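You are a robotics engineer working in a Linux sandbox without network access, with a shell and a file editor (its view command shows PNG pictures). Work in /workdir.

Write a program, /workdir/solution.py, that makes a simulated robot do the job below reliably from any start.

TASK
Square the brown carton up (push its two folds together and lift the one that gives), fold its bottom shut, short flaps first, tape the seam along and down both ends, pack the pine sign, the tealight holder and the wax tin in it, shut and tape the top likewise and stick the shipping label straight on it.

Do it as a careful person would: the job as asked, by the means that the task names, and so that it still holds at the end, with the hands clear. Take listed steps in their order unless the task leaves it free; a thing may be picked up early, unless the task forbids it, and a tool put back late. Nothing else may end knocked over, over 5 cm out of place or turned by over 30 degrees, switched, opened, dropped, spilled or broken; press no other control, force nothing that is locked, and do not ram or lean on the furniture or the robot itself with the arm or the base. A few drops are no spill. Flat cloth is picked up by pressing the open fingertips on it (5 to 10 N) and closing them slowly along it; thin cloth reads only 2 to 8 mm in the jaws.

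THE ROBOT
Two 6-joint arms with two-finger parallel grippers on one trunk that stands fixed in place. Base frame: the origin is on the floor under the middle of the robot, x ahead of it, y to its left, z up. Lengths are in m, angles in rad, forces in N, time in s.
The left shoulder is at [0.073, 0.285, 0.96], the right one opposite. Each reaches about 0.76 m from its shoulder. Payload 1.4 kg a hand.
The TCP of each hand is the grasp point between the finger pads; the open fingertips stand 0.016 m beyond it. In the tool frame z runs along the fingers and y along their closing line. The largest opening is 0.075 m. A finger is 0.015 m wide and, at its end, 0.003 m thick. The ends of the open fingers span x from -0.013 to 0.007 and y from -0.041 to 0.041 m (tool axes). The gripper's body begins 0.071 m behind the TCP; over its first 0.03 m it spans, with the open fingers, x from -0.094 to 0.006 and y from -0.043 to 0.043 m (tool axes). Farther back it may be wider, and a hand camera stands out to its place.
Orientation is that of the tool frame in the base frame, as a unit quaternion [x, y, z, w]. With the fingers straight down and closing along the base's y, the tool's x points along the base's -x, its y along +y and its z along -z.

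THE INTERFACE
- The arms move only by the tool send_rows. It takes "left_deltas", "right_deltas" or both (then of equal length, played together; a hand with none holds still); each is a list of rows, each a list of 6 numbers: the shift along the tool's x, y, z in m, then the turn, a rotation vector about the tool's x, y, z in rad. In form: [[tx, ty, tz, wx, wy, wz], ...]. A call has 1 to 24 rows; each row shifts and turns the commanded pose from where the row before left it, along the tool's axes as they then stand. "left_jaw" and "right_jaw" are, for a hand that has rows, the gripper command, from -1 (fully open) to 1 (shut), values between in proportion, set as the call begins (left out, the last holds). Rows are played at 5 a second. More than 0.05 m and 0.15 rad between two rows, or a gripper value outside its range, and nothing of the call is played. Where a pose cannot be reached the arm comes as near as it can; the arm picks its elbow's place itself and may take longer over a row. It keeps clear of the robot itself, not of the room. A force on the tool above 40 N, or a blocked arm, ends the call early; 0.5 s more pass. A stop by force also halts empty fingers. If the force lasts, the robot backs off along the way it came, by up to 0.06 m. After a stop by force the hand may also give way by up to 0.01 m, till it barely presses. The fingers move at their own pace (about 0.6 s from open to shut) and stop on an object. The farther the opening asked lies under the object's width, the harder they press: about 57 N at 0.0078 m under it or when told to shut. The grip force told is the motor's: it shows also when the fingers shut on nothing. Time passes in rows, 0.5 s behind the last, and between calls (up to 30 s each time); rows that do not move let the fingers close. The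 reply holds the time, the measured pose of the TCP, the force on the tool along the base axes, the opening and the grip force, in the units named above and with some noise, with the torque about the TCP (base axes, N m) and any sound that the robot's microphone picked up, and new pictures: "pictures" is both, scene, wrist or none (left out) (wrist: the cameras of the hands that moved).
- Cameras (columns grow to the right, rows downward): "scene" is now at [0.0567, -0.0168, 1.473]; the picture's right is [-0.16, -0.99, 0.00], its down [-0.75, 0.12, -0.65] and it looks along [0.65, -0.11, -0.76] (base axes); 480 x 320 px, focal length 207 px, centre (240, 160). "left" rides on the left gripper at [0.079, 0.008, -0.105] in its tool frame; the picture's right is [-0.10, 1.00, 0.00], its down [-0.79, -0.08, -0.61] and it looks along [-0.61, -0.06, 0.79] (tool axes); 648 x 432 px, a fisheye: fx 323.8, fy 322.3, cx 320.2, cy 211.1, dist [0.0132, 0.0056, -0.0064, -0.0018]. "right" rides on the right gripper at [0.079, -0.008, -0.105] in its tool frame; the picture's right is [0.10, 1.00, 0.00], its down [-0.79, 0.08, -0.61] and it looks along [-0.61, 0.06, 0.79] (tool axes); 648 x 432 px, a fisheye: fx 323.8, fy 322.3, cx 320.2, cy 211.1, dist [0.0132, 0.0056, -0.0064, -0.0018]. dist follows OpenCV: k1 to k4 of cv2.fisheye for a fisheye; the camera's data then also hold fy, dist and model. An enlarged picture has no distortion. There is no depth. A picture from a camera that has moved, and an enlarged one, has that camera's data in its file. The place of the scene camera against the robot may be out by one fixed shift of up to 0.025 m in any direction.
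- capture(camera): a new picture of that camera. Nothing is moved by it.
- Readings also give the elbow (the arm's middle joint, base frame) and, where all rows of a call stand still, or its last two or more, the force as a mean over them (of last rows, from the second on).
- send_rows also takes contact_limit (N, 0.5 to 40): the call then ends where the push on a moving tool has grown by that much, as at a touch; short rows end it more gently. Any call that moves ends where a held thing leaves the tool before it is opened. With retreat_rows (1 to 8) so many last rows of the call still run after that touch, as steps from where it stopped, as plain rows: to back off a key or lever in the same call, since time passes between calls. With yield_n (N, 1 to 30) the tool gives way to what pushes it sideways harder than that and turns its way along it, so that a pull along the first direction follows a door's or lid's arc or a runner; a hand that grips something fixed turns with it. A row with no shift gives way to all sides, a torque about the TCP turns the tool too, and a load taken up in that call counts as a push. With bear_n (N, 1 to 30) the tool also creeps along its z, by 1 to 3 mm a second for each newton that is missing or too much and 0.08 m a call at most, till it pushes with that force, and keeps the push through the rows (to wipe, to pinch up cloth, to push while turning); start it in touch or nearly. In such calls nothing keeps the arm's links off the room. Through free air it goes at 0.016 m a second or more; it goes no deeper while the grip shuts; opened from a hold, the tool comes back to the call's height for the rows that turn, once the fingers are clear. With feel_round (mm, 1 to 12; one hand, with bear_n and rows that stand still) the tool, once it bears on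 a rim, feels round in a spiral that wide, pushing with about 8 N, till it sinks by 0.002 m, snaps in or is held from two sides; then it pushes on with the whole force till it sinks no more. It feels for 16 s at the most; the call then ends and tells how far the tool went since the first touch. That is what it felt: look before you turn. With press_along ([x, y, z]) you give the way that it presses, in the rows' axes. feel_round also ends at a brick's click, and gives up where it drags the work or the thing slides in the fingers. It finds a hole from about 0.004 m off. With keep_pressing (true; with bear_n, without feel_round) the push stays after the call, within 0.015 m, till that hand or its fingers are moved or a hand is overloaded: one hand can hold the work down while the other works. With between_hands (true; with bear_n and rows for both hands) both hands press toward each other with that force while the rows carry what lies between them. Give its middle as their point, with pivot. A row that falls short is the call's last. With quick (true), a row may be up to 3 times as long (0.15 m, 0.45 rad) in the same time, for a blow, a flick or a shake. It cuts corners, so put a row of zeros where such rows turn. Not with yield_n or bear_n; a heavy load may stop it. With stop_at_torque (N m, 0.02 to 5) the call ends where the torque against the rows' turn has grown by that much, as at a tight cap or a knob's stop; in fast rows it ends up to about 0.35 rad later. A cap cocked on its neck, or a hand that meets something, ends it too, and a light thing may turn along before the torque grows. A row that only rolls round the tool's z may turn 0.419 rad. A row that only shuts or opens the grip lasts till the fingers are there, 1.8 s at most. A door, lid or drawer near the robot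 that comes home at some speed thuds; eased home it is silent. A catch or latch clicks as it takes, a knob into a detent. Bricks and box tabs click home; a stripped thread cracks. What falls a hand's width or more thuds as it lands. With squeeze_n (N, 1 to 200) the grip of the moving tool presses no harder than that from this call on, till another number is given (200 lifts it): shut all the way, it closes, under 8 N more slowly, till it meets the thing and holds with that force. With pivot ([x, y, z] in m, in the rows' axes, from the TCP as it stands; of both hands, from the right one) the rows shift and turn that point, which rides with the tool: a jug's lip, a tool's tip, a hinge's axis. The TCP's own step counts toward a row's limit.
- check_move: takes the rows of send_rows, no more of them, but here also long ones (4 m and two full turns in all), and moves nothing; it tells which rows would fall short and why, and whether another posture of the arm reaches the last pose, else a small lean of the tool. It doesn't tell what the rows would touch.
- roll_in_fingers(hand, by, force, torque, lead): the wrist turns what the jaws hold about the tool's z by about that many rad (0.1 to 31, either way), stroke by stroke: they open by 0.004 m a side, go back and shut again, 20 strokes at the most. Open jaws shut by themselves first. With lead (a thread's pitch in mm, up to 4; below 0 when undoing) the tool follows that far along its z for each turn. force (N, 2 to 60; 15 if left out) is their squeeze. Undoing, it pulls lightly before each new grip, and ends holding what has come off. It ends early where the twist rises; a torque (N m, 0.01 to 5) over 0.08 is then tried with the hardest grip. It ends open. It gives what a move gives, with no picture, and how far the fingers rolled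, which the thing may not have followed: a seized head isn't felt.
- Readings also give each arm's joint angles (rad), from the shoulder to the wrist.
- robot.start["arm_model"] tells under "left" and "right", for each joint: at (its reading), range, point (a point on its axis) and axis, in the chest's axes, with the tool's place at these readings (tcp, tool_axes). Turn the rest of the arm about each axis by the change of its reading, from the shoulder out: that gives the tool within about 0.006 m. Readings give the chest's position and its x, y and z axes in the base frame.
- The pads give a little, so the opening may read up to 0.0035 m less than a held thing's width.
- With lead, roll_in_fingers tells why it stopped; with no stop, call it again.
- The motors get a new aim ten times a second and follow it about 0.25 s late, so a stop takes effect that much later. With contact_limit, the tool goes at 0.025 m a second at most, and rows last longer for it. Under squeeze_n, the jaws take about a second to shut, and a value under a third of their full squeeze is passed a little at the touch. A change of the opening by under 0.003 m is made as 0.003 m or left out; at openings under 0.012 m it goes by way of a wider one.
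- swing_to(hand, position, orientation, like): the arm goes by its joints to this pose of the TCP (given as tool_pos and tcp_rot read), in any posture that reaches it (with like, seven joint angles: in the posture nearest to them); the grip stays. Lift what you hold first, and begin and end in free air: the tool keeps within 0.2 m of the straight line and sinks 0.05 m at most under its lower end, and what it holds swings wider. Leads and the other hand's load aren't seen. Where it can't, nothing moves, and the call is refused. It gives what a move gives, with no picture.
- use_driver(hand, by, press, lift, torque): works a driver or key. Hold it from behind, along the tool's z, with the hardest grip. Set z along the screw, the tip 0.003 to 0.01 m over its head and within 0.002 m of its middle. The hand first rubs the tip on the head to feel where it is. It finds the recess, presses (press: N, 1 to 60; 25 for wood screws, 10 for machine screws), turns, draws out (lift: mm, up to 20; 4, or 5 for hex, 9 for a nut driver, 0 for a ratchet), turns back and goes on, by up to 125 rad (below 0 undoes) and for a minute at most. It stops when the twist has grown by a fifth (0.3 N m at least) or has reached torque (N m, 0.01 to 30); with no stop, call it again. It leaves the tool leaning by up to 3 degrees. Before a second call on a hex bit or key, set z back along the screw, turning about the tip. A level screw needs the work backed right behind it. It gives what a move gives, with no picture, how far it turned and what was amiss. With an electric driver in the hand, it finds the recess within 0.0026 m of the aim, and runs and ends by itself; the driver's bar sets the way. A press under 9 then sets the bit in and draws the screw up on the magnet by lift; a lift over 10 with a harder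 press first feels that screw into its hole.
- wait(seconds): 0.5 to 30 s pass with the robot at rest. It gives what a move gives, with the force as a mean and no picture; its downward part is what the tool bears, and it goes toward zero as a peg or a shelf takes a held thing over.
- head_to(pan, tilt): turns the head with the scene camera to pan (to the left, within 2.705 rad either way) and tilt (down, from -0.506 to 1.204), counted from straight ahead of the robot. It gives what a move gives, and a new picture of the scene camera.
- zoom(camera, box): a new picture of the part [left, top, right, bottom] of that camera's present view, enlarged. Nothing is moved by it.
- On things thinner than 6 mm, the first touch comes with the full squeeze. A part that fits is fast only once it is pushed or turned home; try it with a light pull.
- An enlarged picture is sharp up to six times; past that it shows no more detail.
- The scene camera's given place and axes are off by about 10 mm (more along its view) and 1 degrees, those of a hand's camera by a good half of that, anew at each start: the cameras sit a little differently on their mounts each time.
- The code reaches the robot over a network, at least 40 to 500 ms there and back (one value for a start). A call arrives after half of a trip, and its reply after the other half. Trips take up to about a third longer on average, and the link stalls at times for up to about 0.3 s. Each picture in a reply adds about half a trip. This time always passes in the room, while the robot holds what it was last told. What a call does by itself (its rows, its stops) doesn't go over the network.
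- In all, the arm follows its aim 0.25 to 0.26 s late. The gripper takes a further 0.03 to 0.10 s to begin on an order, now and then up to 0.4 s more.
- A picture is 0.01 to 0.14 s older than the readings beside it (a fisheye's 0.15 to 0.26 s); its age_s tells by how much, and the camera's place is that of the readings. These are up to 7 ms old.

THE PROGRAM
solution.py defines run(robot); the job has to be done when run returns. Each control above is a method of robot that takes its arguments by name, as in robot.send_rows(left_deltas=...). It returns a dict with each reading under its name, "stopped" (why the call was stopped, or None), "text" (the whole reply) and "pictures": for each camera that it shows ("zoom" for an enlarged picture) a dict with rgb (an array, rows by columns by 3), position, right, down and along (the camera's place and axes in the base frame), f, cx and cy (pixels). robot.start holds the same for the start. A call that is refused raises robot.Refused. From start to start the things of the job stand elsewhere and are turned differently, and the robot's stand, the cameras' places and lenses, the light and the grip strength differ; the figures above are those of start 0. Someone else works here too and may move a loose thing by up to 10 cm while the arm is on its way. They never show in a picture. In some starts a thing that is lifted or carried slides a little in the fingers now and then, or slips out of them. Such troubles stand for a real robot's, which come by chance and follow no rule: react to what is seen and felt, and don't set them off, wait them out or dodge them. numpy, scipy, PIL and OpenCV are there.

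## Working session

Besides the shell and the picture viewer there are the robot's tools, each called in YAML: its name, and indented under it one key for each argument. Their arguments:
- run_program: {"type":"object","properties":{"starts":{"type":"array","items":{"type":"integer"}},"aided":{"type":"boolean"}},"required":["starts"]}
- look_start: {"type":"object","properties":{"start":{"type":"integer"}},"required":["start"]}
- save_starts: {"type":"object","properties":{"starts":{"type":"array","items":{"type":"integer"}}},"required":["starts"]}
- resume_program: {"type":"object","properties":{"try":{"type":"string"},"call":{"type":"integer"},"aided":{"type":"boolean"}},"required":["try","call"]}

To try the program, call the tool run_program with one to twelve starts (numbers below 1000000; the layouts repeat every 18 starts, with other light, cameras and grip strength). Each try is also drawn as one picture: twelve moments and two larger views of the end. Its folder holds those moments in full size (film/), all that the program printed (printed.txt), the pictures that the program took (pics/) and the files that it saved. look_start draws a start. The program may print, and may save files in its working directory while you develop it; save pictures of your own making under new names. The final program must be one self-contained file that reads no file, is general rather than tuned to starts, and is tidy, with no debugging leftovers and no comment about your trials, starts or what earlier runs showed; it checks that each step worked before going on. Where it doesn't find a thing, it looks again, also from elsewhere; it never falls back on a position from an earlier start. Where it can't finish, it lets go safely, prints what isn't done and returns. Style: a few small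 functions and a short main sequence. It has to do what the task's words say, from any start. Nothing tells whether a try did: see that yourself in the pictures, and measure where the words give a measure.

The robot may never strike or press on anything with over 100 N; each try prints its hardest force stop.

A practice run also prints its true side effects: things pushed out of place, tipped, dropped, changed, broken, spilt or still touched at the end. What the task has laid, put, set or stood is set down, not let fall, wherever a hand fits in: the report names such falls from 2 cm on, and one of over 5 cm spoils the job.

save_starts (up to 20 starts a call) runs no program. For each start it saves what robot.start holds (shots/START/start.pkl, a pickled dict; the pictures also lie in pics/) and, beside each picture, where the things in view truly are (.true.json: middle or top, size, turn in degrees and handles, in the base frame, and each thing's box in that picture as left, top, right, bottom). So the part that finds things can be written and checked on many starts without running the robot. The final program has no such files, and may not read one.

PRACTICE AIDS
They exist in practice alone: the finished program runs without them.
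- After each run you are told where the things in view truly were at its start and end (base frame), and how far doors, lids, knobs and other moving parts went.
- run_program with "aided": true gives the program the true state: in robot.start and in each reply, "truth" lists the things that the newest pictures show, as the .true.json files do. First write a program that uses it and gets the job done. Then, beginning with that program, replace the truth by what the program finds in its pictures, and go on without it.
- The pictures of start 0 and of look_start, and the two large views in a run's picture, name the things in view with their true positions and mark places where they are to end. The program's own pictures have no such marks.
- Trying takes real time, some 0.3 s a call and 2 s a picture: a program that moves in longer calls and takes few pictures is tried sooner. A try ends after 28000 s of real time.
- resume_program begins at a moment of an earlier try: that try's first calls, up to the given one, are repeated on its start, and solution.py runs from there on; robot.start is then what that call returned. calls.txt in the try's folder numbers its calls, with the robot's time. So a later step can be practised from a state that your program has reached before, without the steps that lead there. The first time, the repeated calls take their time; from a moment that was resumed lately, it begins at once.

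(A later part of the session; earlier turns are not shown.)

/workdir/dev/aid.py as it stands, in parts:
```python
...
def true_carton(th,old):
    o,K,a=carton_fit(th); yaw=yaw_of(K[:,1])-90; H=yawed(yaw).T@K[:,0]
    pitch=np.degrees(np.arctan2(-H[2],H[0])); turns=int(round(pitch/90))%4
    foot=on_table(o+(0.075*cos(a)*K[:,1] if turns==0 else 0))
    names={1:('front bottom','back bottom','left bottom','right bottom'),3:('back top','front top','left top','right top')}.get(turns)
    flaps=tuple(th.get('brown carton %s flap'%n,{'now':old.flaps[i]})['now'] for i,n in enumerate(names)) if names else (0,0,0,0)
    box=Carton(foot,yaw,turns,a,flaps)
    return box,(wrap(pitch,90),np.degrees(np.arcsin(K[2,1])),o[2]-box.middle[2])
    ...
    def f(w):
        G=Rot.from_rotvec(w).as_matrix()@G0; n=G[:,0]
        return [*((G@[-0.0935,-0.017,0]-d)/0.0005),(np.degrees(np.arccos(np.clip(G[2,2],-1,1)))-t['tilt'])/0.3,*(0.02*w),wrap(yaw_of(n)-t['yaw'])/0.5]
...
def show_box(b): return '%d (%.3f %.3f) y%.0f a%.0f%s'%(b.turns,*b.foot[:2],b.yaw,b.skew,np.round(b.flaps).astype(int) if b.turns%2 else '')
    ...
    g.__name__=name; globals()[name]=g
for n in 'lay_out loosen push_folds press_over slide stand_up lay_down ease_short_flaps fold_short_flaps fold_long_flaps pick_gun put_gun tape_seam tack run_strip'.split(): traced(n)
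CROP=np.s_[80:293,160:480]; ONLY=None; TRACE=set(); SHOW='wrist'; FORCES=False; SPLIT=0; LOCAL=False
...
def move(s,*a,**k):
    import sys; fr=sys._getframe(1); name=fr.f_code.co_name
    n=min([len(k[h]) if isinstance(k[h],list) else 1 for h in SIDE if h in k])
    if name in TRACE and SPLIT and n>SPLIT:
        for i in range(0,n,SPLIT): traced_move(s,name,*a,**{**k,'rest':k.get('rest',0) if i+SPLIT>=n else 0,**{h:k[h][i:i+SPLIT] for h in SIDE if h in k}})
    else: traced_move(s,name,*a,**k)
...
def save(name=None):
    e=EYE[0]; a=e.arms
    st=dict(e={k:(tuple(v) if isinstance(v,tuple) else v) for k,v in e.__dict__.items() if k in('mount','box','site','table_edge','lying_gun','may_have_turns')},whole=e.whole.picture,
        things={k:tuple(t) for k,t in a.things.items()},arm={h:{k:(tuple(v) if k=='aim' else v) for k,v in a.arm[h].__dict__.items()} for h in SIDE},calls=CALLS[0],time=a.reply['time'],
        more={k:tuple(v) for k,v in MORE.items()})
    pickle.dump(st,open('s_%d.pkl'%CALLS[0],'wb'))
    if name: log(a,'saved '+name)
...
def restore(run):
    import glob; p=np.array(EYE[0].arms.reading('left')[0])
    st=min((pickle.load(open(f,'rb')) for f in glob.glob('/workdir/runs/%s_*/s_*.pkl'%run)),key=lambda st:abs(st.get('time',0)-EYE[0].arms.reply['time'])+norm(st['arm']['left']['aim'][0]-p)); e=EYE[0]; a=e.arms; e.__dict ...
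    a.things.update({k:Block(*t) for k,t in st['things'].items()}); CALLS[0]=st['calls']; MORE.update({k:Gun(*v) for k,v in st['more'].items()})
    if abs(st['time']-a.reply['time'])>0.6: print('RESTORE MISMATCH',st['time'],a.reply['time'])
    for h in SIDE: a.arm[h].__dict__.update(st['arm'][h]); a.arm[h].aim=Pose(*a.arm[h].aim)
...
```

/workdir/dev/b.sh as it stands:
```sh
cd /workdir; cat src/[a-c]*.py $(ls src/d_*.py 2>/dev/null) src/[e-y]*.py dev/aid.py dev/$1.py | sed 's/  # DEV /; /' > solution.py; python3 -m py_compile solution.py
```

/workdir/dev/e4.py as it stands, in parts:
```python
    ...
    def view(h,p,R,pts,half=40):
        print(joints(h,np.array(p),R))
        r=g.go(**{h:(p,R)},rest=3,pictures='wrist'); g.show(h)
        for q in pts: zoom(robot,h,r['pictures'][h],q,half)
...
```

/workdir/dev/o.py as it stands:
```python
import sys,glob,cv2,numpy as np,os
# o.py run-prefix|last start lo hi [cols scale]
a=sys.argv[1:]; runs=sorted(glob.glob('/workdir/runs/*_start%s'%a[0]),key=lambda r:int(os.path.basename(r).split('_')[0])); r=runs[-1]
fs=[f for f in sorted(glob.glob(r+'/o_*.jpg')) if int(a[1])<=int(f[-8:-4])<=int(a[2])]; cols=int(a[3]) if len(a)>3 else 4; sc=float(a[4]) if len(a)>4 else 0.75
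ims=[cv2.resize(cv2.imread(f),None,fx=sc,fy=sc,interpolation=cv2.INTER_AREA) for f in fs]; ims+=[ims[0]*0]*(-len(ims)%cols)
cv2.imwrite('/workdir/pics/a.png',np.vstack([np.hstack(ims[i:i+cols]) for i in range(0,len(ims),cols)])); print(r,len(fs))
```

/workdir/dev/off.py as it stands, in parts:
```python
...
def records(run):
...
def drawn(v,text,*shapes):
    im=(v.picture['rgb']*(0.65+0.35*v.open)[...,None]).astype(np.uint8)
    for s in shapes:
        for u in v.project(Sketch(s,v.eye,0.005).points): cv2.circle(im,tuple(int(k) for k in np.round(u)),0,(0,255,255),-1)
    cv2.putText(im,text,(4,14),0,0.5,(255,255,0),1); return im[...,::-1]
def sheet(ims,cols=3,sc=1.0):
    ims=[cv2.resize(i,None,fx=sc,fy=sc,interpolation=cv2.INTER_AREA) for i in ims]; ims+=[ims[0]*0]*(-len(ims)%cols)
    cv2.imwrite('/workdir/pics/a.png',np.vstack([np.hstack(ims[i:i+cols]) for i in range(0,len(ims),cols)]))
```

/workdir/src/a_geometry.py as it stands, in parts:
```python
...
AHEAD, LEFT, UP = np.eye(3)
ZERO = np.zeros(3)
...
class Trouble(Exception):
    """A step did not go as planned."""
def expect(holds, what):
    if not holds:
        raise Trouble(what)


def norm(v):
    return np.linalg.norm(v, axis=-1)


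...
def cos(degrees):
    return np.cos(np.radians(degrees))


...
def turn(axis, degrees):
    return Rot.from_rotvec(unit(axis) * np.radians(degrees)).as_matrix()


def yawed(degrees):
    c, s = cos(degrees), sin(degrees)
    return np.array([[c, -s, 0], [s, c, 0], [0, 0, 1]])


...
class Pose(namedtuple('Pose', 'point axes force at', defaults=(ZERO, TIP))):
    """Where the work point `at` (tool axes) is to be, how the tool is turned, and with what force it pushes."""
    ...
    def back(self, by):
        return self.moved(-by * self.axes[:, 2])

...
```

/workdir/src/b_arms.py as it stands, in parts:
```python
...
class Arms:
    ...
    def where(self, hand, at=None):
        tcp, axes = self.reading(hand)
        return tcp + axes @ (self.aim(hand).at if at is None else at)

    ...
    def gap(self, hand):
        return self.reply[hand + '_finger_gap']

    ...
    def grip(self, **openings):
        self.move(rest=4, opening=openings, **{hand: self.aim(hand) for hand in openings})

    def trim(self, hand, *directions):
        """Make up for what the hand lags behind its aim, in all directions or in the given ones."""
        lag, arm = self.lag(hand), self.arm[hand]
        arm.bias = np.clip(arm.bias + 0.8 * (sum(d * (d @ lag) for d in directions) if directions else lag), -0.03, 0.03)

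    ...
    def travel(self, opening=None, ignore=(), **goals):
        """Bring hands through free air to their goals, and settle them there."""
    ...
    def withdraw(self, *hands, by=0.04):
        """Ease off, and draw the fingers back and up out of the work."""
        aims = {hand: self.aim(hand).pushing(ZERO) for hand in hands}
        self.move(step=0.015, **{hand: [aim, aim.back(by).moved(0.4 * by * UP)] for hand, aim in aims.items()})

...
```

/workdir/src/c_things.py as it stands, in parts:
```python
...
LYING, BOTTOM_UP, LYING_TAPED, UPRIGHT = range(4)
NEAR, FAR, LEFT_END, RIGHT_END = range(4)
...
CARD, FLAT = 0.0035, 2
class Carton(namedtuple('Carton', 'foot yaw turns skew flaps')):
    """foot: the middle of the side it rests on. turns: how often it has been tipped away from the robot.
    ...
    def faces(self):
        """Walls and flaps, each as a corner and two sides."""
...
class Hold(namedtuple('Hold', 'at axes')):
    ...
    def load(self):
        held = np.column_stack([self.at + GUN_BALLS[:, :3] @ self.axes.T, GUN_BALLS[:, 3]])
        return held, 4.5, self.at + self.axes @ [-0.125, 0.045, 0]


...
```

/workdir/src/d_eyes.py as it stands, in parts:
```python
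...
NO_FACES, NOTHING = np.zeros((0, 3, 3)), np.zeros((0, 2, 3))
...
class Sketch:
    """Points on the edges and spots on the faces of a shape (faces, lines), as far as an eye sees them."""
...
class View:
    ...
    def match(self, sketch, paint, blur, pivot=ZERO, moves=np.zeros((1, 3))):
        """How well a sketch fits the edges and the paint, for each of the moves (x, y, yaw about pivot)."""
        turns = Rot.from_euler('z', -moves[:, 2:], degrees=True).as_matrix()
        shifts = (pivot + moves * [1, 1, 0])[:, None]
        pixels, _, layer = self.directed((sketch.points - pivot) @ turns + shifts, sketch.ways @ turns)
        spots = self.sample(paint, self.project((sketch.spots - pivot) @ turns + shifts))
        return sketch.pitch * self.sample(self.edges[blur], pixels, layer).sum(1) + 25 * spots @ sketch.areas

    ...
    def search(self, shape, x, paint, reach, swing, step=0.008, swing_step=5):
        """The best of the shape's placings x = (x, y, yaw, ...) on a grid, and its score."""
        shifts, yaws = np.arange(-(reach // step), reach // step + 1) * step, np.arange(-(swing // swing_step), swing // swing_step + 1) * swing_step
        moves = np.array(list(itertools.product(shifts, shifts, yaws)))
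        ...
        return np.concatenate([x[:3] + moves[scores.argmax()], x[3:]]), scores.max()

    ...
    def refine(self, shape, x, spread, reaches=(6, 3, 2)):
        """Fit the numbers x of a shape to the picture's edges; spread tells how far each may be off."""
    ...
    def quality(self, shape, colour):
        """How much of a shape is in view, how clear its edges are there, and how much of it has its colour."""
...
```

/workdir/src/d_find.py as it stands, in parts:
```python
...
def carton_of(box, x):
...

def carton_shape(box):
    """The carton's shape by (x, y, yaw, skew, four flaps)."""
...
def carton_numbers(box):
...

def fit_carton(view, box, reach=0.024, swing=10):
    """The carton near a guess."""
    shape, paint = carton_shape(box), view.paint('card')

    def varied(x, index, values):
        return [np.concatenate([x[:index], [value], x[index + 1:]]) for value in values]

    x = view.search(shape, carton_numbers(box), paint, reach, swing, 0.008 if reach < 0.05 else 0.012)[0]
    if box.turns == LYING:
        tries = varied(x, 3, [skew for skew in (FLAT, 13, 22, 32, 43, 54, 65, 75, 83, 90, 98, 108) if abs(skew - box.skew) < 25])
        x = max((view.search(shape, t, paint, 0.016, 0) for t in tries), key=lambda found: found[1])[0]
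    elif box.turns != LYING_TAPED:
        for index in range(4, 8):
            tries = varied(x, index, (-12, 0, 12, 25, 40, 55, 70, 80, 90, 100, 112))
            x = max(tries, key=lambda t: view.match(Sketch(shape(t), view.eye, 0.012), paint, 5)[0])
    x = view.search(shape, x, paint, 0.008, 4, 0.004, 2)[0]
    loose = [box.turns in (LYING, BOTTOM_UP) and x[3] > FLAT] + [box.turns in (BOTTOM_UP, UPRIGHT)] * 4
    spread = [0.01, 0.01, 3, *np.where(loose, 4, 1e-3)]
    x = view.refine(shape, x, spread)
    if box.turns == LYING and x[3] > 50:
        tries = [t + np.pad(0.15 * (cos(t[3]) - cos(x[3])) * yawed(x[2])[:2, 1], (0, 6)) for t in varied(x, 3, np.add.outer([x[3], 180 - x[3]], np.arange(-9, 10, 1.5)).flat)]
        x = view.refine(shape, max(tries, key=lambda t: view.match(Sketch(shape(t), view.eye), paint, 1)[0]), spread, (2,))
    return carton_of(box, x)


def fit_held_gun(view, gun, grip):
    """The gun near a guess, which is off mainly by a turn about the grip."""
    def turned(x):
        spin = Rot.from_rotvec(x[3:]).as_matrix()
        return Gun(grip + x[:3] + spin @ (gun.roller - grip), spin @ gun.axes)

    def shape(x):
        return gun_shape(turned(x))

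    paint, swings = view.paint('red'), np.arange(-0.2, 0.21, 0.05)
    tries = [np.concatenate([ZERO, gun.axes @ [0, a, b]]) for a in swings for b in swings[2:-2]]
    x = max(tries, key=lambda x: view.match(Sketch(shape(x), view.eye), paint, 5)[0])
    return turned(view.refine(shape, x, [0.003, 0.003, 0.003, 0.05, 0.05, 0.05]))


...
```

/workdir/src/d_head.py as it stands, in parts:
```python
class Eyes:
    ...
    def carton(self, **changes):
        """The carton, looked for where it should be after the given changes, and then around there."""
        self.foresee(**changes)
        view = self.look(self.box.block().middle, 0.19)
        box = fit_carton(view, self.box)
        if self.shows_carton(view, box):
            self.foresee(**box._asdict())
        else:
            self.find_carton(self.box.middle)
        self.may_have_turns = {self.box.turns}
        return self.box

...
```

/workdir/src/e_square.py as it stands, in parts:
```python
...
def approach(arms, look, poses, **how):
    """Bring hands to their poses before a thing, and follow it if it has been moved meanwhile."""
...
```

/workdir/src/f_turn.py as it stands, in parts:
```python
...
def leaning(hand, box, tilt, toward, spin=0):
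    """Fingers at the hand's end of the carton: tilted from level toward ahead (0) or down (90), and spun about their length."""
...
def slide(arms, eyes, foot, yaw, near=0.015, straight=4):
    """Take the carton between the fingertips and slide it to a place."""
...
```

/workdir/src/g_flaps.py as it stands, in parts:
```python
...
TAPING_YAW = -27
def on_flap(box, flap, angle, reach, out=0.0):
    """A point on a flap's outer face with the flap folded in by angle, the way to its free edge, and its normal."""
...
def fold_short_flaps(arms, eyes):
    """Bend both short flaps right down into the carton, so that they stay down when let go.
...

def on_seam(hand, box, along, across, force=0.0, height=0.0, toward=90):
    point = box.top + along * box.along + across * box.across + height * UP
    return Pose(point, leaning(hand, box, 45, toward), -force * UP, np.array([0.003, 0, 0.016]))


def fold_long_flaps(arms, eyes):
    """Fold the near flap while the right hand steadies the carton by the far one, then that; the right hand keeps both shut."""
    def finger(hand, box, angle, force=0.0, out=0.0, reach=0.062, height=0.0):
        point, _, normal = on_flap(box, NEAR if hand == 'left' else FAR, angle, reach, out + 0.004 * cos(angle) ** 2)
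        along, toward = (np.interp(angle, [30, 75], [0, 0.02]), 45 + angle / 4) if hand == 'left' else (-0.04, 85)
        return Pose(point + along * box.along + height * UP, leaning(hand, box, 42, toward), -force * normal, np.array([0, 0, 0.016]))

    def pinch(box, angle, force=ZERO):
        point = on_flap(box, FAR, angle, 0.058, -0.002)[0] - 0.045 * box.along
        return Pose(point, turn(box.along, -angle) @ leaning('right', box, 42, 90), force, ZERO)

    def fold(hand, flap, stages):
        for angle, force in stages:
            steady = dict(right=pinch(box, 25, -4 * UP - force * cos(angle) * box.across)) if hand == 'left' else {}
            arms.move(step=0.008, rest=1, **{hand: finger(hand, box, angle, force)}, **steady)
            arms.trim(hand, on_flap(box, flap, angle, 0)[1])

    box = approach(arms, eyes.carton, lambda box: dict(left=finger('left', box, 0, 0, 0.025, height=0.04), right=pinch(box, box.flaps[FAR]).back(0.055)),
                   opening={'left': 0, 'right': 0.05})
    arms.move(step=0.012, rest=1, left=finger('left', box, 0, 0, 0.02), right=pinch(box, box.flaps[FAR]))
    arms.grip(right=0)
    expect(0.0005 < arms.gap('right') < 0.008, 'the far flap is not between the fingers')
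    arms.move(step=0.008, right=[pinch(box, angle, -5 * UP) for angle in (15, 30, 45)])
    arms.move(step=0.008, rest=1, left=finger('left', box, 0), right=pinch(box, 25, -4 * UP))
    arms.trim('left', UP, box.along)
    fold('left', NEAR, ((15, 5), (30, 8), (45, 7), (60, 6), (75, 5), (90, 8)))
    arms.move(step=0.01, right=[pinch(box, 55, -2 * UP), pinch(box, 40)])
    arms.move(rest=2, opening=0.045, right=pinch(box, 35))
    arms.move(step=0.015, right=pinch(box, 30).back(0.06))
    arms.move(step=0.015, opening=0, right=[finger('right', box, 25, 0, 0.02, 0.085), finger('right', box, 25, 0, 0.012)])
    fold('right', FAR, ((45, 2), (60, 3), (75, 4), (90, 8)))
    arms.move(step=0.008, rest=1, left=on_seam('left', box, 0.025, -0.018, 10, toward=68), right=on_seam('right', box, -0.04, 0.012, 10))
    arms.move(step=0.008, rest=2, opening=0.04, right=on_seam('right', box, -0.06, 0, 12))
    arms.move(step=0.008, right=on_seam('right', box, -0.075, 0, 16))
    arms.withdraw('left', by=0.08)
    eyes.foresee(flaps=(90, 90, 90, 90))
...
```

```bash
cd /workdir && cat > dev/f1.py <<'E'
exec(open('dev/off.py').read())
ims=[]
for d in records('103_start4'):
    if d['call'] not in (134,157,222): continue
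    v=d['view'](); box=Carton(*d['box']); t,off=true_carton(d['th'],box); print(d['call'],d['tag'],show_box(t))
    shape=carton_shape(t); x=v.refine(shape,carton_numbers(t),[0.01,0.01,3,3,3,3,3,3]); print(x.round(3))
    ims+=[drawn(v,'%d'%d['call']),drawn(v,'%d'%d['call'],shape(x))]
    A=(-12,0,12,25,40,55,70,80,90,100,112)
    for i in range(4,8):
        for blur,paint in ((5,v.paint('card')),(5,0*v.open),(1,0*v.open)):
            s=np.array([v.match(Sketch(shape(np.r_[x[:i],a,x[i+1:]]),v.eye,0.006),paint,blur)[0] for a in A]); print(i-4,blur,np.round(1000*(s-s.max())).astype(int))
sheet(ims,2,1.3)
E
python3 dev/f1.py
```

```text
134 carton 1 (0.432 -0.026) y7 a79[ 0 -2 -1  1]
[ 0.436 -0.027  7.379 79.129  0.649 -0.184 -2.586 -0.062]
0 5 [ -38   -7 -143 -293 -318 -338 -313 -273 -149 -117    0]
0 5 [ -43   -5 -119 -264 -290 -313 -297 -261 -139 -105    0]
0 1 [-124    0  -85 -121 -169 -186 -171 -131  -92  -94   -9]
1 5 [ -66    0  -98 -135 -190 -180 -215 -220 -319 -327 -346]
1 5 [ -48    0  -94 -120 -160 -156 -185 -188 -277 -278 -287]
1 1 [ -81    0  -88 -110 -101 -133 -147 -147 -190 -189 -207]
2 5 [-122    0 -125 -224 -253 -268 -251 -269 -252 -259 -257]
2 5 [-101    0 -109 -206 -231 -250 -234 -250 -235 -238 -239]
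2 1 [ -72    0  -47 -101 -107 -122 -117 -123 -123 -119 -124]
3 5 [-110    0 -116 -190 -248 -266 -281 -286 -256 -256 -268]
3 5 [ -95    0 -104 -175 -229 -249 -262 -268 -242 -242 -248]
3 1 [ -93    0  -53  -82 -107 -116 -118 -123 -115 -117 -118]
157 carton 1 (0.433 -0.029) y3 a89[ 0 -1 -1 -2]
[ 0.435 -0.03   2.912 89.78   1.197 -0.815 -2.213 -0.026]
0 5 [ -35    0 -158 -239 -349 -344 -290 -242 -136  -99  -11]
0 5 [ -38    0 -126 -201 -319 -315 -270 -223 -121  -91   -6]
0 1 [-102    0  -90  -98 -190 -185 -177 -118 -101  -95  -14]
1 5 [ -57    0  -91 -142 -177 -193 -219 -217 -281 -331 -325]
1 5 [ -33    0  -97 -144 -171 -185 -211 -208 -271 -319 -315]
1 1 [ -70    0  -97 -131 -117 -158 -170 -167 -178 -223 -231]
2 5 [ -97    0 -148 -216 -229 -260 -267 -258 -252 -252 -247]
2 5 [ -78    0 -140 -192 -215 -235 -243 -234 -224 -229 -225]
2 1 [ -48    0  -61  -89  -97 -118 -119 -114 -110 -110 -109]
3 5 [-106    0 -100 -154 -243 -266 -277 -264 -257 -268 -265]
3 5 [ -95    0  -83 -131 -218 -239 -246 -237 -229 -234 -236]
3 1 [ -59    0  -33  -62 -106 -114 -116 -108 -111 -106 -111]
222 carton 1 (0.444 -0.028) y5 a88[ -1  -1 100 101]
[ 0.448 -0.029  4.365 88.184 -0.666 -0.46  97.525 99.697]
0 5 [ -69    0  -99 -179 -195 -208 -164 -133 -107 -111  -86]
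0 5 [ -80    0 -103 -162 -184 -185 -157 -131  -90 -115  -92]
0 1 [-123    0  -92 -115 -148 -148 -132 -115 -109 -104  -71]
1 5 [ -69    0  -85 -132 -159 -231 -261 -269 -282 -320 -297]
1 5 [ -50    0  -80 -121 -133 -197 -216 -231 -242 -295 -271]
1 1 [ -82    0  -87 -116  -93 -142 -158 -176 -171 -188 -174]
2 5 [-35   0 -30 -68 -61 -89 -62 -23 -11 -16 -50]
2 5 [-20   0 -35 -58 -71 -84 -63 -32 -14 -21 -53]
2 1 [-52 -48 -46 -55 -53 -64 -60 -17   0  -6 -36]
3 5 [ -32    0  -24  -47  -81 -100 -105  -76  -36  -28  -50]
3 5 [ -23    0  -31  -56  -85  -99 -103  -72  -41  -28  -48]
3 1 [-80 -68 -71 -83 -74 -69 -66 -49 -28   0 -32]
```

View /workdir/pics/a.png

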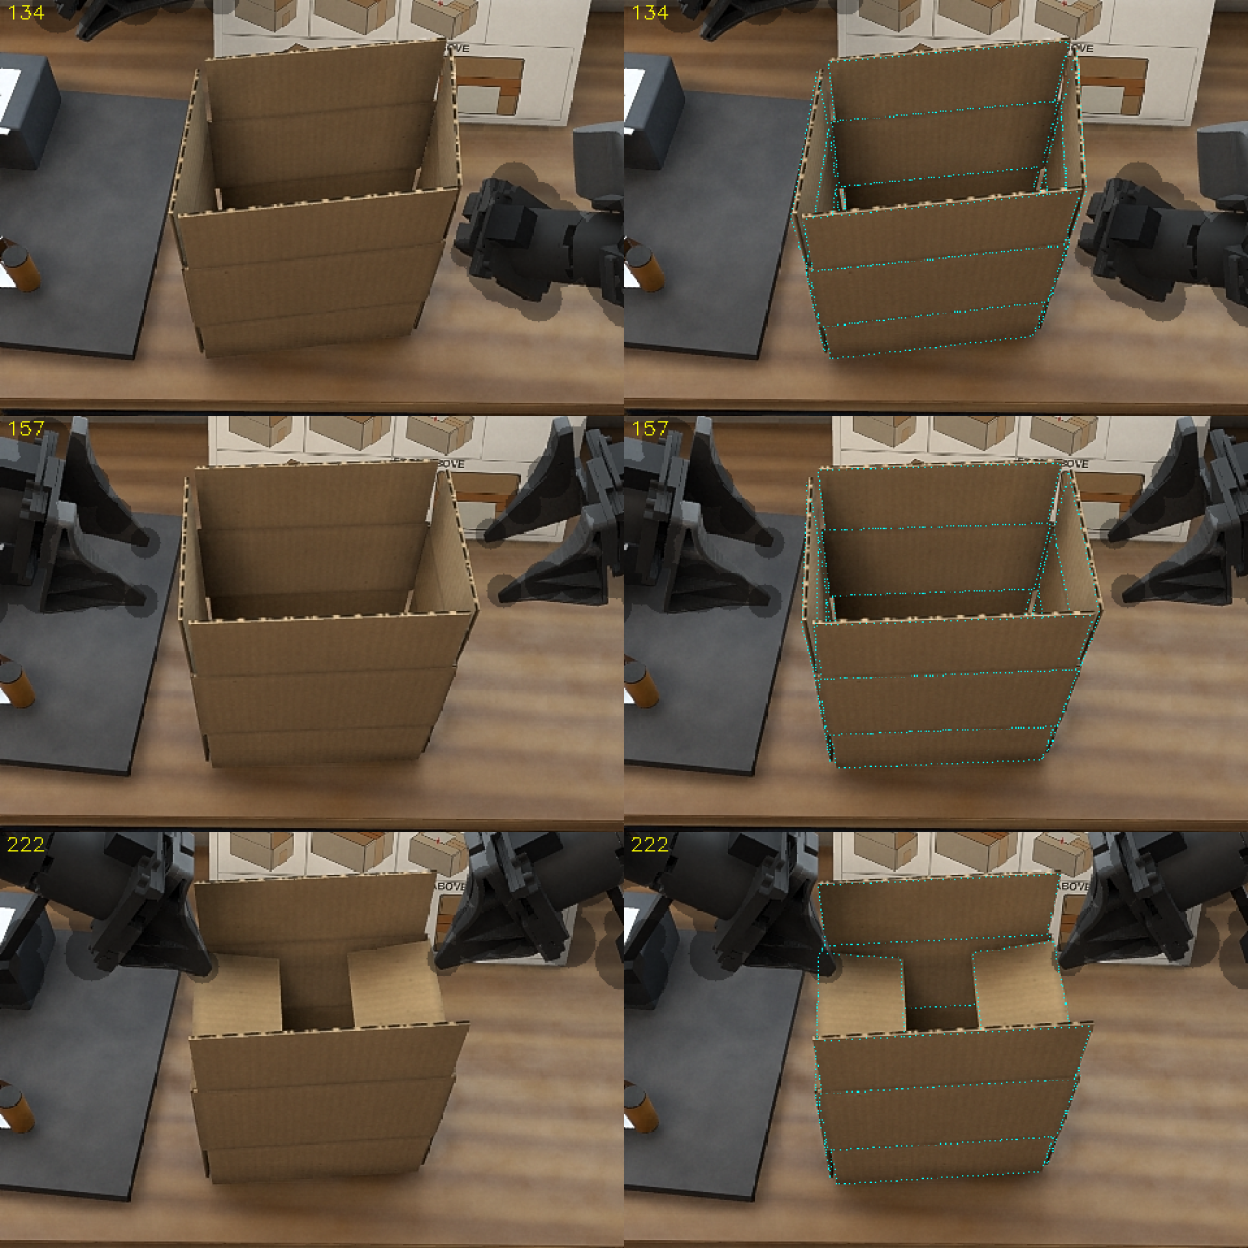

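```bash
cd /workdir && python3 - <<'E'
import re
s=open('src/d_find.py').read()
a=s.index('def fit_carton('); b=s.index('def fit_held_gun(')
new='''def fit_carton(view, box, reach=0.024, swing=10):
    """The carton near a guess."""
    shape, paint = carton_shape(box), view.paint('card')

    def varied(x, index, values):
        return [np.concatenate([x[:index], [value], x[index + 1:]]) for value in values]

    def sharpness(x):
        return view.match(Sketch(shape(x), view.eye), paint * (box.turns == LYING), 1)[0]

    x = view.search(shape, carton_numbers(box), paint, reach, swing, 0.008 if reach < 0.05 else 0.012)[0]
    if box.turns in (LYING, BOTTOM_UP):
        skews = (FLAT, 13, 22, 32, 43, 54, 65, 75, 83, 90, 98, 108) if box.turns == LYING else (68, 75, 82, 90, 98)
        tries = varied(x, 3, [skew for skew in skews if abs(skew - box.skew) < 25])
        x = max((view.search(shape, t, paint, 0.016, 0 if box.turns == LYING else 5) for t in tries), key=lambda found: found[1])[0]
    x = view.search(shape, x, paint, 0.008, 4, 0.004, 2)[0]
    loose = [box.turns in (LYING, BOTTOM_UP) and x[3] > FLAT] + [box.turns in (BOTTOM_UP, UPRIGHT)] * 4
    spread = [0.01, 0.01, 3, *np.where(loose, 4, 1e-3)]
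    x = view.refine(shape, x, spread)
    if box.turns == LYING and x[3] > 50:
        skews = np.add.outer([x[3], 180 - x[3]], np.arange(-9, 10, 1.5)).flat
        x = max((t + np.pad(0.15 * (cos(t[3]) - cos(x[3])) * yawed(x[2])[:2, 1], (0, 6)) for t in varied(x, 3, skews)), key=sharpness)
    elif box.turns in (BOTTOM_UP, UPRIGHT):
        for index, (guess, most) in enumerate(zip(box.flaps, (97, 97, 112, 112)), 4):
            x = max(varied(x, index, range(-15, most, 3)), key=lambda t: sharpness(t) - 0.0004 * min(abs(t[index] - guess), 50))
    return carton_of(box, view.refine(shape, x, spread, (2, 2)))


'''
open('src/d_find.py','w').write(s[:a]+new+s[b:])
E
cat > dev/f2.py <<'E'
exec(open('dev/off.py').read())
import time
for run in sys.argv[1:]:
  for d in records(run):
    if d['tag']!='carton': continue
    v=d['view'](); box=Carton(*d['box'])
    if sum('wall' in n or 'flap' in n for n in d['th'])<4 or box.turns==0: continue
    t,off=true_carton(d['th'],box); t0=time.time(); f=fit_carton(v,box); t0=time.time()-t0
    g=fit_carton(v,box._replace(flaps=(0,0,0,0) if box.flaps[2]>50 else (0,0,97,97)))
    print(d['call'],'T',show_box(t),'F',show_box(f),'G',show_box(g),np.round(v.quality((f.faces(),NOTHING),'card'),2),'%.1fs'%t0)
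E
python3 dev/f2.py 103_start4 101_start4
```

```text
134 T 1 (0.432 -0.026) y7 a79[ 0 -2 -1  1] F 1 (0.436 -0.027) y7 a79[ 0  0 -3  0] G 1 (0.436 -0.027) y7 a79[ 0  0 -3  0] [1.   0.21 0.54] 0.7s
135 T 1 (0.432 -0.026) y7 a79[ 0 -2 -1  1] F 1 (0.436 -0.027) y7 a79[ 0  0 -3  0] G 1 (0.436 -0.027) y7 a79[ 0  0 -3  0] [1.  0.2 0.6] 0.7s
138 T 1 (0.432 -0.026) y7 a79[ 0 -2 -1  1] F 1 (0.435 -0.027) y7 a79[ 2  0 -3  0] G 1 (0.435 -0.026) y7 a80[ 2  0 -3  3] [0.8  0.2  0.59] 0.7s
153 T 1 (0.433 -0.029) y3 a89[ 0 -1 -1 -2] F 1 (0.435 -0.030) y3 a90[ 2  0 -3 -3] G 1 (0.436 -0.031) y3 a90[ 2 -1  4 -3] [0.86 0.22 0.57] 0.7s
154 T 1 (0.433 -0.029) y3 a89[ 0 -1 -1 -2] F 1 (0.435 -0.030) y3 a90[ 2  0 -3 -3] G 1 (0.435 -0.022) y3 a96[ 2 88 12 -3] [0.85 0.21 0.52] 0.7s
157 T 1 (0.433 -0.029) y3 a89[ 0 -1 -1 -2] F 1 (0.436 -0.031) y3 a90[ 1  0 -3 -3] G 1 (0.434 -0.020) y3 a97[ 1 -2 17 -3] [1.   0.22 0.5 ] 0.7s
188 T 1 (0.442 -0.027) y4 a87[ -1  -1 104 104] F 1 (0.445 -0.029) y4 a87[  0   0 100 101] G 1 (0.445 -0.029) y4 a88[  0   0  90 101] [0.97 0.22 0.54] 0.6s
189 T 1 (0.442 -0.027) y4 a87[ -1  -1 104 104] F 1 (0.445 -0.029) y4 a87[ -1   0  93 102] G 1 (0.445 -0.029) y4 a87[  0   0 100 102] [0.97 0.22 0.54] 0.7s
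191 T 1 (0.442 -0.027) y4 a87[ -1  -1 104 104] F 1 (0.445 -0.029) y4 a87[  0   0  99 102] G 1 (0.445 -0.029) y4 a87[  0   0 100 102] [1.   0.23 0.47] 0.7s
222 T 1 (0.444 -0.028) y5 a88[ -1  -1 100 101] F 1 (0.448 -0.030) y4 a88[  0   0  97 100] G 1 (0.448 -0.029) y4 a88[ -1   0  90 100] [0.97 0.23 0.56] 0.7s
223 T 1 (0.444 -0.028) y5 a88[ -1  -1 100 101] F 1 (0.447 -0.029) y4 a88[ 0  0 91 99] G 1 (0.447 -0.030) y4 a88[  0   0  95 100] [0.97 0.23 0.55] 0.7s
225 T 1 (0.444 -0.027) y5 a88[ -1  -1 100 101] F 1 (0.447 -0.029) y4 a88[ 0  0 91 99] G 1 (0.447 -0.030) y4 a88[ 0  0 95 99] [1.   0.23 0.5 ] 0.6s
133 T 1 (0.432 -0.026) y7 a79[ 0 -2 -1  1] F 1 (0.436 -0.027) y7 a79[ 0  0 -3  0] G 1 (0.436 -0.027) y7 a79[ 1  0 -3  0] [1.   0.19 0.58] 0.7s
134 T 1 (0.432 -0.026) y7 a79[ 0 -2 -1  1] F 1 (0.436 -0.027) y7 a79[ 1  0 -3  0] G 1 (0.436 -0.027) y7 a79[ 0  0 -3  0] [1.   0.2  0.62] 0.7s
135 T 1 (0.432 -0.026) y7 a79[ 0 -2 -1  1] F 1 (0.436 -0.027) y7 a79[ 1  0 -3  0] G 1 (0.436 -0.027) y7 a79[ 1  0 -3  0] [1.   0.2  0.63] 0.7s
138 T 1 (0.432 -0.026) y7 a79[ 0 -2 -1  1] F 1 (0.435 -0.027) y7 a79[ 1  0 -3  0] G 1 (0.435 -0.026) y7 a80[ 1  0 -1  0] [1.   0.2  0.69] 0.7s
159 T 1 (0.401 0.010) y-266 a39[1 1 0 0] F 1 (0.459 -0.040) y-2 a97[ 27   4  84 112] G 1 (0.455 -0.042) y18 a75[ 0 95  6 15] [ 0.97 -0.    0.45] 0.6s
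```

```bash
cd /workdir && python3 - <<'E'
s=open('src/d_head.py').read()
s=s.replace('''        box = fit_carton(view, self.box)
        if self.shows''','''        box = fit_carton(view, self.box)
        if np.abs(np.subtract(box.flaps, self.box.flaps)).max() > 25:
            box = fit_carton(view, box._replace(skew=self.box.skew))
        if self.shows''')
open('src/d_head.py','w').write(s)
E
cat > dev/m3.py <<'E'
TRACE={'fold_long_flaps','fold'}; SHOW='zoom'; FORCES=False; SPLIT=0
def main(arms,eyes):
    restore('103')
    fold_short_flaps(arms,eyes); slide(arms,eyes,eyes.site,TAPING_YAW); fold_long_flaps(arms,eyes); save('e')
E
sh dev/b.sh m3; ls runs | tail -3; ls runs/103_start4 | grep s_
```

```text
101_start4
102_start4
103_start4
s_133.pkl
s_152.pkl
```

resume_program:
  try: "103_start4"
  call: 152
  aided: true

```text
start 4: the program ran to its end; ended at 398 s after 49 calls; force stops 0; side effects: none; picture: runs/104_start4/film.png
truly, at the start (base frame, m): pine sign middle [0.517, -0.491, 0.764], turned -33.0 degrees; brown carton inside top [0.453, -0.12, 0.818], turned -94.0 degrees; tealight holder middle [0.49, -0.618, 0.775], turned -39.0 degrees; wax tin middle [0.409, -0.562, 0.769], turned -35.0 degrees; shipping label middle [0.588, 0.34, 0.83], turned -95.0 degrees; brown carton left bottom flap middle [0.415, -0.087, 0.748], turned to 0.0 degrees (shut 90.0, open 0.0); brown carton front bottom flap middle [0.409, -0.117, 0.742], turned to 0.0 degrees (shut 90.0, open 0.0); brown carton left wall middle [0.499, -0.093, 0.748], turned to 2.0 degrees (shut 90.0, open 0.0); brown carton back bottom flap middle [0.399, -0.266, 0.751], turned to 0.0 degrees (shut 90.0, open 0.0); red work board middle [0.477, -0.548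, 0.747], turned -35.0 degrees; brown carton right bottom flap middle [0.4, -0.297, 0.744], turned to -0.0 degrees (shut 90.0, open 0.0); brown carton left top flap middle [0.584, -0.099, 0.748], turned to 0.0 degrees (shut 90.0, open 0.0); brown carton back wall middle [0.487, -0.272, 0.751], turned to 178.0 degrees (shut 90.0, open 0.0); red tape gun middle [0.504, 0.207, 0.784], turned -5.0 degrees; black work board middle [0.516, 0.274, 0.747], turned -95.0 degrees
truly, at the end (base frame, m): brown carton middle [0.422, -0.004, 0.866], turned -112.0 degrees; pine sign middle [0.517, -0.491, 0.764], turned -33.0 degrees; brown carton inside top [0.493, -0.032, 0.911], turned -112.0 degrees; tealight holder middle [0.49, -0.618, 0.775], turned -39.0 degrees; wax tin middle [0.409, -0.562, 0.769], turned -35.0 degrees; shipping label middle [0.588, 0.34, 0.83], turned -95.0 degrees; brown carton left wall middle [0.532, 0.064, 0.866], turned to 87.4 degrees (shut 90.0, open 0.0); brown carton right wall middle [0.452, -0.135, 0.866], turned to 87.4 degrees (shut 90.0, open 0.0); brown carton left bottom flap middle [0.516, 0.029, 0.912], turned to 92.5 degrees (shut 90.0, open 0.0); brown carton left top flap middle [0.532, 0.064, 0.782], turned to 0.3 degrees (shut 90.0, open 0.0); brown carton right bottom flap middle [0.468, -0.1, 0.911], turned to 93.3 degrees (shut 90.0, open 0.0); brown carton right top flap middle [0.452, -0.135, 0.782], turned to -0.0 degrees (shut 90.0, open 0.0); brown carton front bottom flap middle [0.421, -0.004, 0.955], turned to -1.4 degrees (shut 90.0, open 0.0); brown carton front top flap middle [0.422, -0.004, 0.778], turned to 0.4 degrees (shut 90.0, open 0.0); black work board middle [0.516, 0.274, 0.747], turned -95.0 degrees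; brown carton back wall middle [0.562, -0.067, 0.866], turned to 92.6 degrees (shut 90.0, open 0.0)
truly, parts that move: brown carton left bottom flap turns from 90 (shut) to 0 (open) degrees: 0 at the start, -45.3 to 171.8 on the way, 92.5 at the end; brown carton front bottom flap turns from 90 (shut) to 0 (open) degrees: 0 at the start, -1.5 to 0 on the way, -1.4 at the end; brown carton left wall turns from 90 (shut) to 0 (open) degrees: 2 at the start, 2 to 90 on the way, 87.4 at the end; brown carton back bottom flap turns from 90 (shut) to 0 (open) degrees: 0 at the start, -1.5 to 0 on the way, -1.4 at the end; brown carton right bottom flap turns from 90 (shut) to 0 (open) degrees: -0 at the start, -43.1 to 170.8 on the way, 93.3 at the end; brown carton left top flap turns from 90 (shut) to 0 (open) degrees: 0 at the start, 0 to 0.3 on the way, 0.3 at the end; brown carton back wall turns from 90 (shut) to 0 (open) degrees: 178 at the start, 90 to 178 on the way, 92.6 at the end; brown carton right wall turns from 90 (shut) to 0 (open) degrees: 78.6 at the start, 78.6 to 90 on the way, 87.4 at the end
 292 #152 > fold_short_flaps
 292 #153 BOX 1 (0.436 -0.030) y3 a90[ 2  0 -3 -3]
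 326 #167 BOX 1 (0.452 -0.026) y8 a88[-1  0 90 93]
 326 #167 > slide
 347 #177 BOX 1 (0.498 -0.040) y-24 a87[-1  0 92 87] TRUE 1 (0.495 -0.038) y-24 a87[-1  0 92 93]
 347 #178 BOX 1 (0.498 -0.040) y-24 a87[-1  0 92 87] TRUE 1 (0.495 -0.038) y-24 a87[-1  0 92 93]
 353 #180 BOX 1 (0.498 -0.040) y-24 a87[-1  0 92 87] TRUE 1 (0.495 -0.037) y-24 a87[-1  0 92 93]
 363 #185 BOX 1 (0.497 -0.040) y-21 a87[-1  0 91 83] TRUE 1 (0.494 -0.038) y-22 a87[-1  0 92 93]
 363 #186 BOX 1 (0.497 -0.040) y-21 a87[-1  0 92 82] TRUE 1 (0.494 -0.038) y-22 a87[-1  0 92 93]
 369 #188 BOX 1 (0.497 -0.040) y-21 a87[ 0  0 92 83] TRUE 1 (0.494 -0.038) y-22 a87[-1 -1 92 93]
 379 #193 BOX 1 (0.495 -0.039) y-22 a87[-1  0 93 87] TRUE 1 (0.492 -0.036) y-22 a88[-1  0 92 93]
 379 #194 BOX 1 (0.496 -0.039) y-22 a87[-1  0 93 86] TRUE 1 (0.492 -0.036) y-22 a88[-1  0 92 93]
 395 #200 TROUBLE the carton does not stay where it is slid to
```

```bash
cd /workdir && python3 dev/o.py 4 166 200 4 0.7 && python3 -c "
import pickle;s=pickle.load(open('runs/104_start4/s_167.pkl','rb'));print(s['e']['site'],s['things']['leaflet'])"; sed -n 168,180p runs/104_start4/calls.txt | cut -c1-200
```

```text
/workdir/runs/104_start4 13
[ 0.44152535 -0.01        0.74      ] (array([ 0.81955227, -0.13190569,  0.81043008]), array([[ 0.81812598,  0.05003607,  0.57285798],
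       [-0.04098715,  0.99874741, -0.02869951],
       [-0.57357644,  0.        ,  0.81915204]]), array([0.1  , 0.214, 0.15 ]))
168 327.2 s zoom
169 328.3 s zoom
170 334.9 s send_rows
171 337.1 s send_rows
172 337.5 s zoom
173 340.7 s send_rows
174 343.1 s send_rows
175 344.3 s send_rows
176 346.6 s send_rows
177 346.9 s zoom
178 348.1 s zoom
179 353.3 s send_rows
180 353.6 s zoom
```

View /workdir/runs/104_start4/film.png

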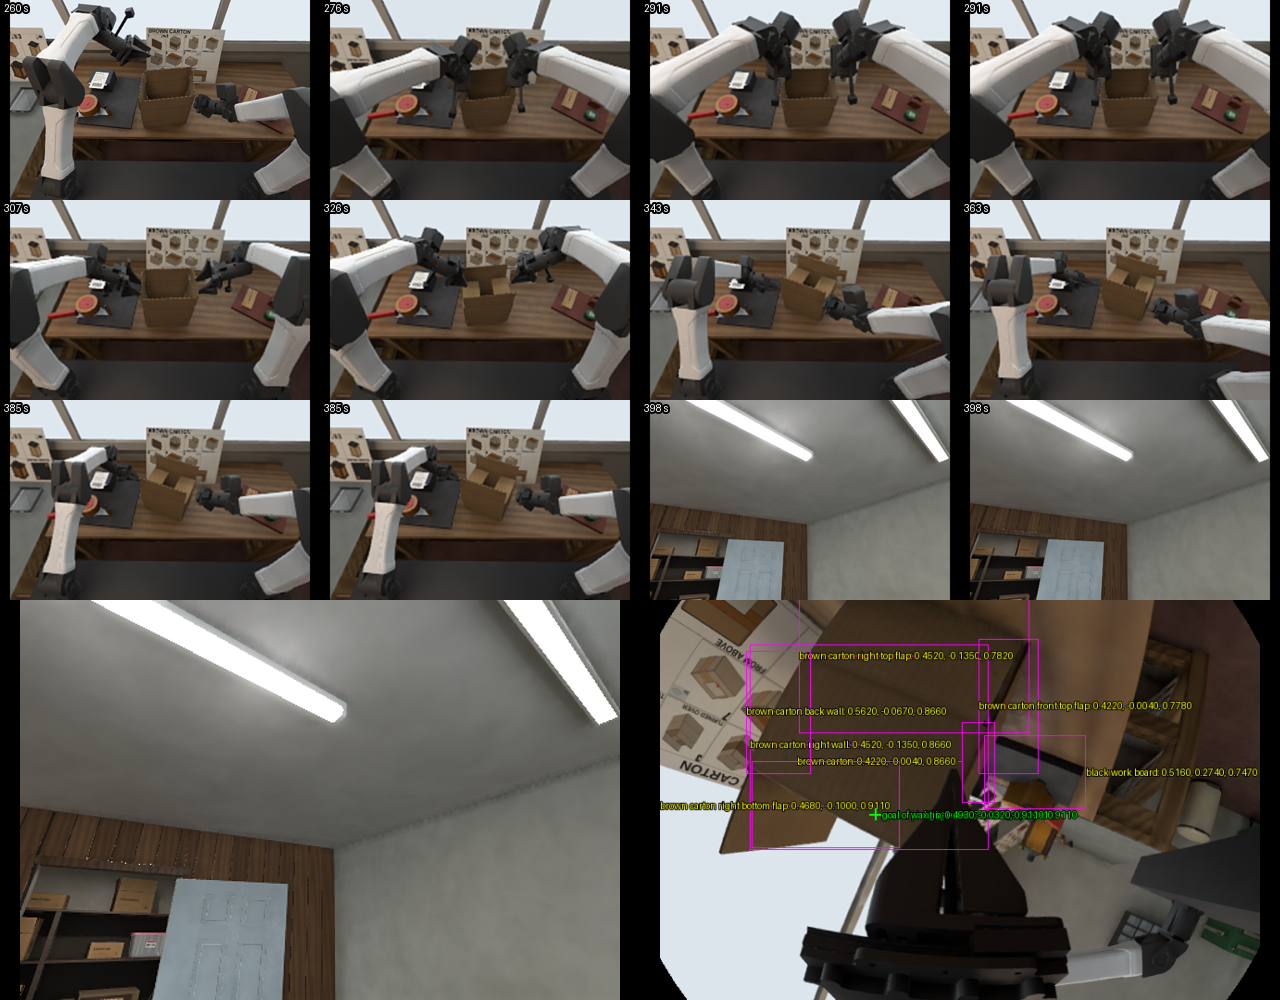

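```bash
cd /workdir && python3 - <<'E'
s=open('src/g_flaps.py').read()
a=s.index('def on_seam(')
new='''def on_seam(hand, box, along, across, force=0.0, height=0.0, toward=90):
    point = box.top + along * box.along + across * box.across + height * UP
    return Pose(point, leaning(hand, box, 45, toward), -force * UP, np.array([0.003, 0, 0.016]))


def far_pinch(box, angle, force=ZERO):
    point = on_flap(box, FAR, angle, 0.058, -0.002)[0] - 0.045 * box.along
    return Pose(point, turn(box.along, -angle) @ leaning('right', box, 42, 90), force, ZERO)


def tow(arms, eyes, yaw):
    """Pinch the standing carton's far flap and slide the carton to its site by it. Gives the carton as the hand has it."""
    held = box = approach(arms, eyes.carton, lambda box: dict(right=far_pinch(box, box.flaps[FAR]).back(0.055)), opening=0.05)
    arms.move(step=0.012, rest=1, right=far_pinch(box, box.flaps[FAR]))
    arms.grip(right=0)
    expect(0.0005 < arms.gap('right') < 0.008, 'the far flap is not between the fingers')
    for _ in range(4):
        held = held._replace(foot=held.foot + eyes.site - box.foot, yaw=held.yaw + yaw - box.yaw)
        arms.move(step=0.012, rest=1, right=far_pinch(held, held.flaps[FAR]))
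        box = eyes.carton(foot=eyes.site, yaw=yaw)
        if norm(box.foot - eyes.site) < 0.012 and abs(box.yaw - yaw) < 3:
            return held
    raise Trouble('the carton does not follow the hand')


def fold_long_flaps(arms, eyes):
    """Fold the near flap while the right hand steadies the carton by the far one, then that; the right hand keeps both shut."""
    def finger(hand, box, angle, force=0.0, out=0.0, reach=0.062, height=0.0):
        point, _, normal = on_flap(box, NEAR if hand == 'left' else FAR, angle, reach, out + 0.004 * cos(angle) ** 2)
        along, toward = (np.interp(angle, [30, 75], [0, 0.02]), 45 + angle / 4) if hand == 'left' else (-0.04, 85)
        return Pose(point + along * box.along + height * UP, leaning(hand, box, 42, toward), -force * normal, np.array([0, 0, 0.016]))

    def fold(hand, flap, stages):
        for angle, force in stages:
            steady = dict(right=far_pinch(held, 25, -4 * UP - force * cos(angle) * box.across)) if hand == 'left' else {}
            arms.move(step=0.008, rest=1, **{hand: finger(hand, box, angle, force)}, **steady)
            arms.trim(hand, on_flap(box, flap, angle, 0)[1])

    held = tow(arms, eyes, TAPING_YAW)
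    arms.travel(left=finger('left', eyes.box, 0, 0, 0.025, height=0.04), opening=0)
    arms.move(step=0.008, right=[far_pinch(held, angle, -5 * UP) for angle in (15, 30, 45)])
    arms.move(step=0.008, rest=1, left=finger('left', eyes.box, 0, 0, 0.02), right=far_pinch(held, 25, -4 * UP))
    box = eyes.carton(flaps=(eyes.box.flaps[NEAR], 25, 90, 90))
    arms.move(step=0.008, rest=1, left=finger('left', box, 0))
    arms.trim('left', UP, box.along)
    fold('left', NEAR, ((15, 5), (30, 8), (45, 7), (60, 6), (75, 5), (90, 8)))
    arms.move(step=0.01, right=[far_pinch(held, 55, -2 * UP), far_pinch(held, 40)])
    arms.move(rest=2, opening=0.045, right=far_pinch(held, 35))
    arms.move(step=0.015, right=far_pinch(held, 30).back(0.06))
    arms.move(step=0.015, opening=0, right=[finger('right', box, 25, 0, 0.02, 0.085), finger('right', box, 25, 0, 0.012)])
    fold('right', FAR, ((45, 2), (60, 3), (75, 4), (90, 8)))
    arms.move(step=0.008, rest=1, left=on_seam('left', box, 0.025, -0.018, 10, toward=68), right=on_seam('right', box, -0.04, 0.012, 10))
    arms.move(step=0.008, rest=2, opening=0.04, right=on_seam('right', box, -0.06, 0, 12))
    arms.move(step=0.008, right=on_seam('right', box, -0.075, 0, 16))
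    arms.withdraw('left', by=0.08)
    expect(min(eyes.carton(flaps=(90, 90, 90, 90)).flaps[:2]) > 80, 'the long flaps are not shut')


'''
open('src/g_flaps.py','w').write(s[:a]+new)
s=open('dev/aid.py').read()
s=s.replace("fold_long_flaps pick_gun","fold_long_flaps tow pick_gun")
open('dev/aid.py','w').write(s)
E
cat > dev/m3.py <<'E'
TRACE={'fold_long_flaps','fold'}; SHOW='zoom'; FORCES=False; SPLIT=0
def main(arms,eyes):
    restore('104')
    fold_long_flaps(arms,eyes); save('e')
E
sh dev/b.sh m3
```

```text
(no output)
```

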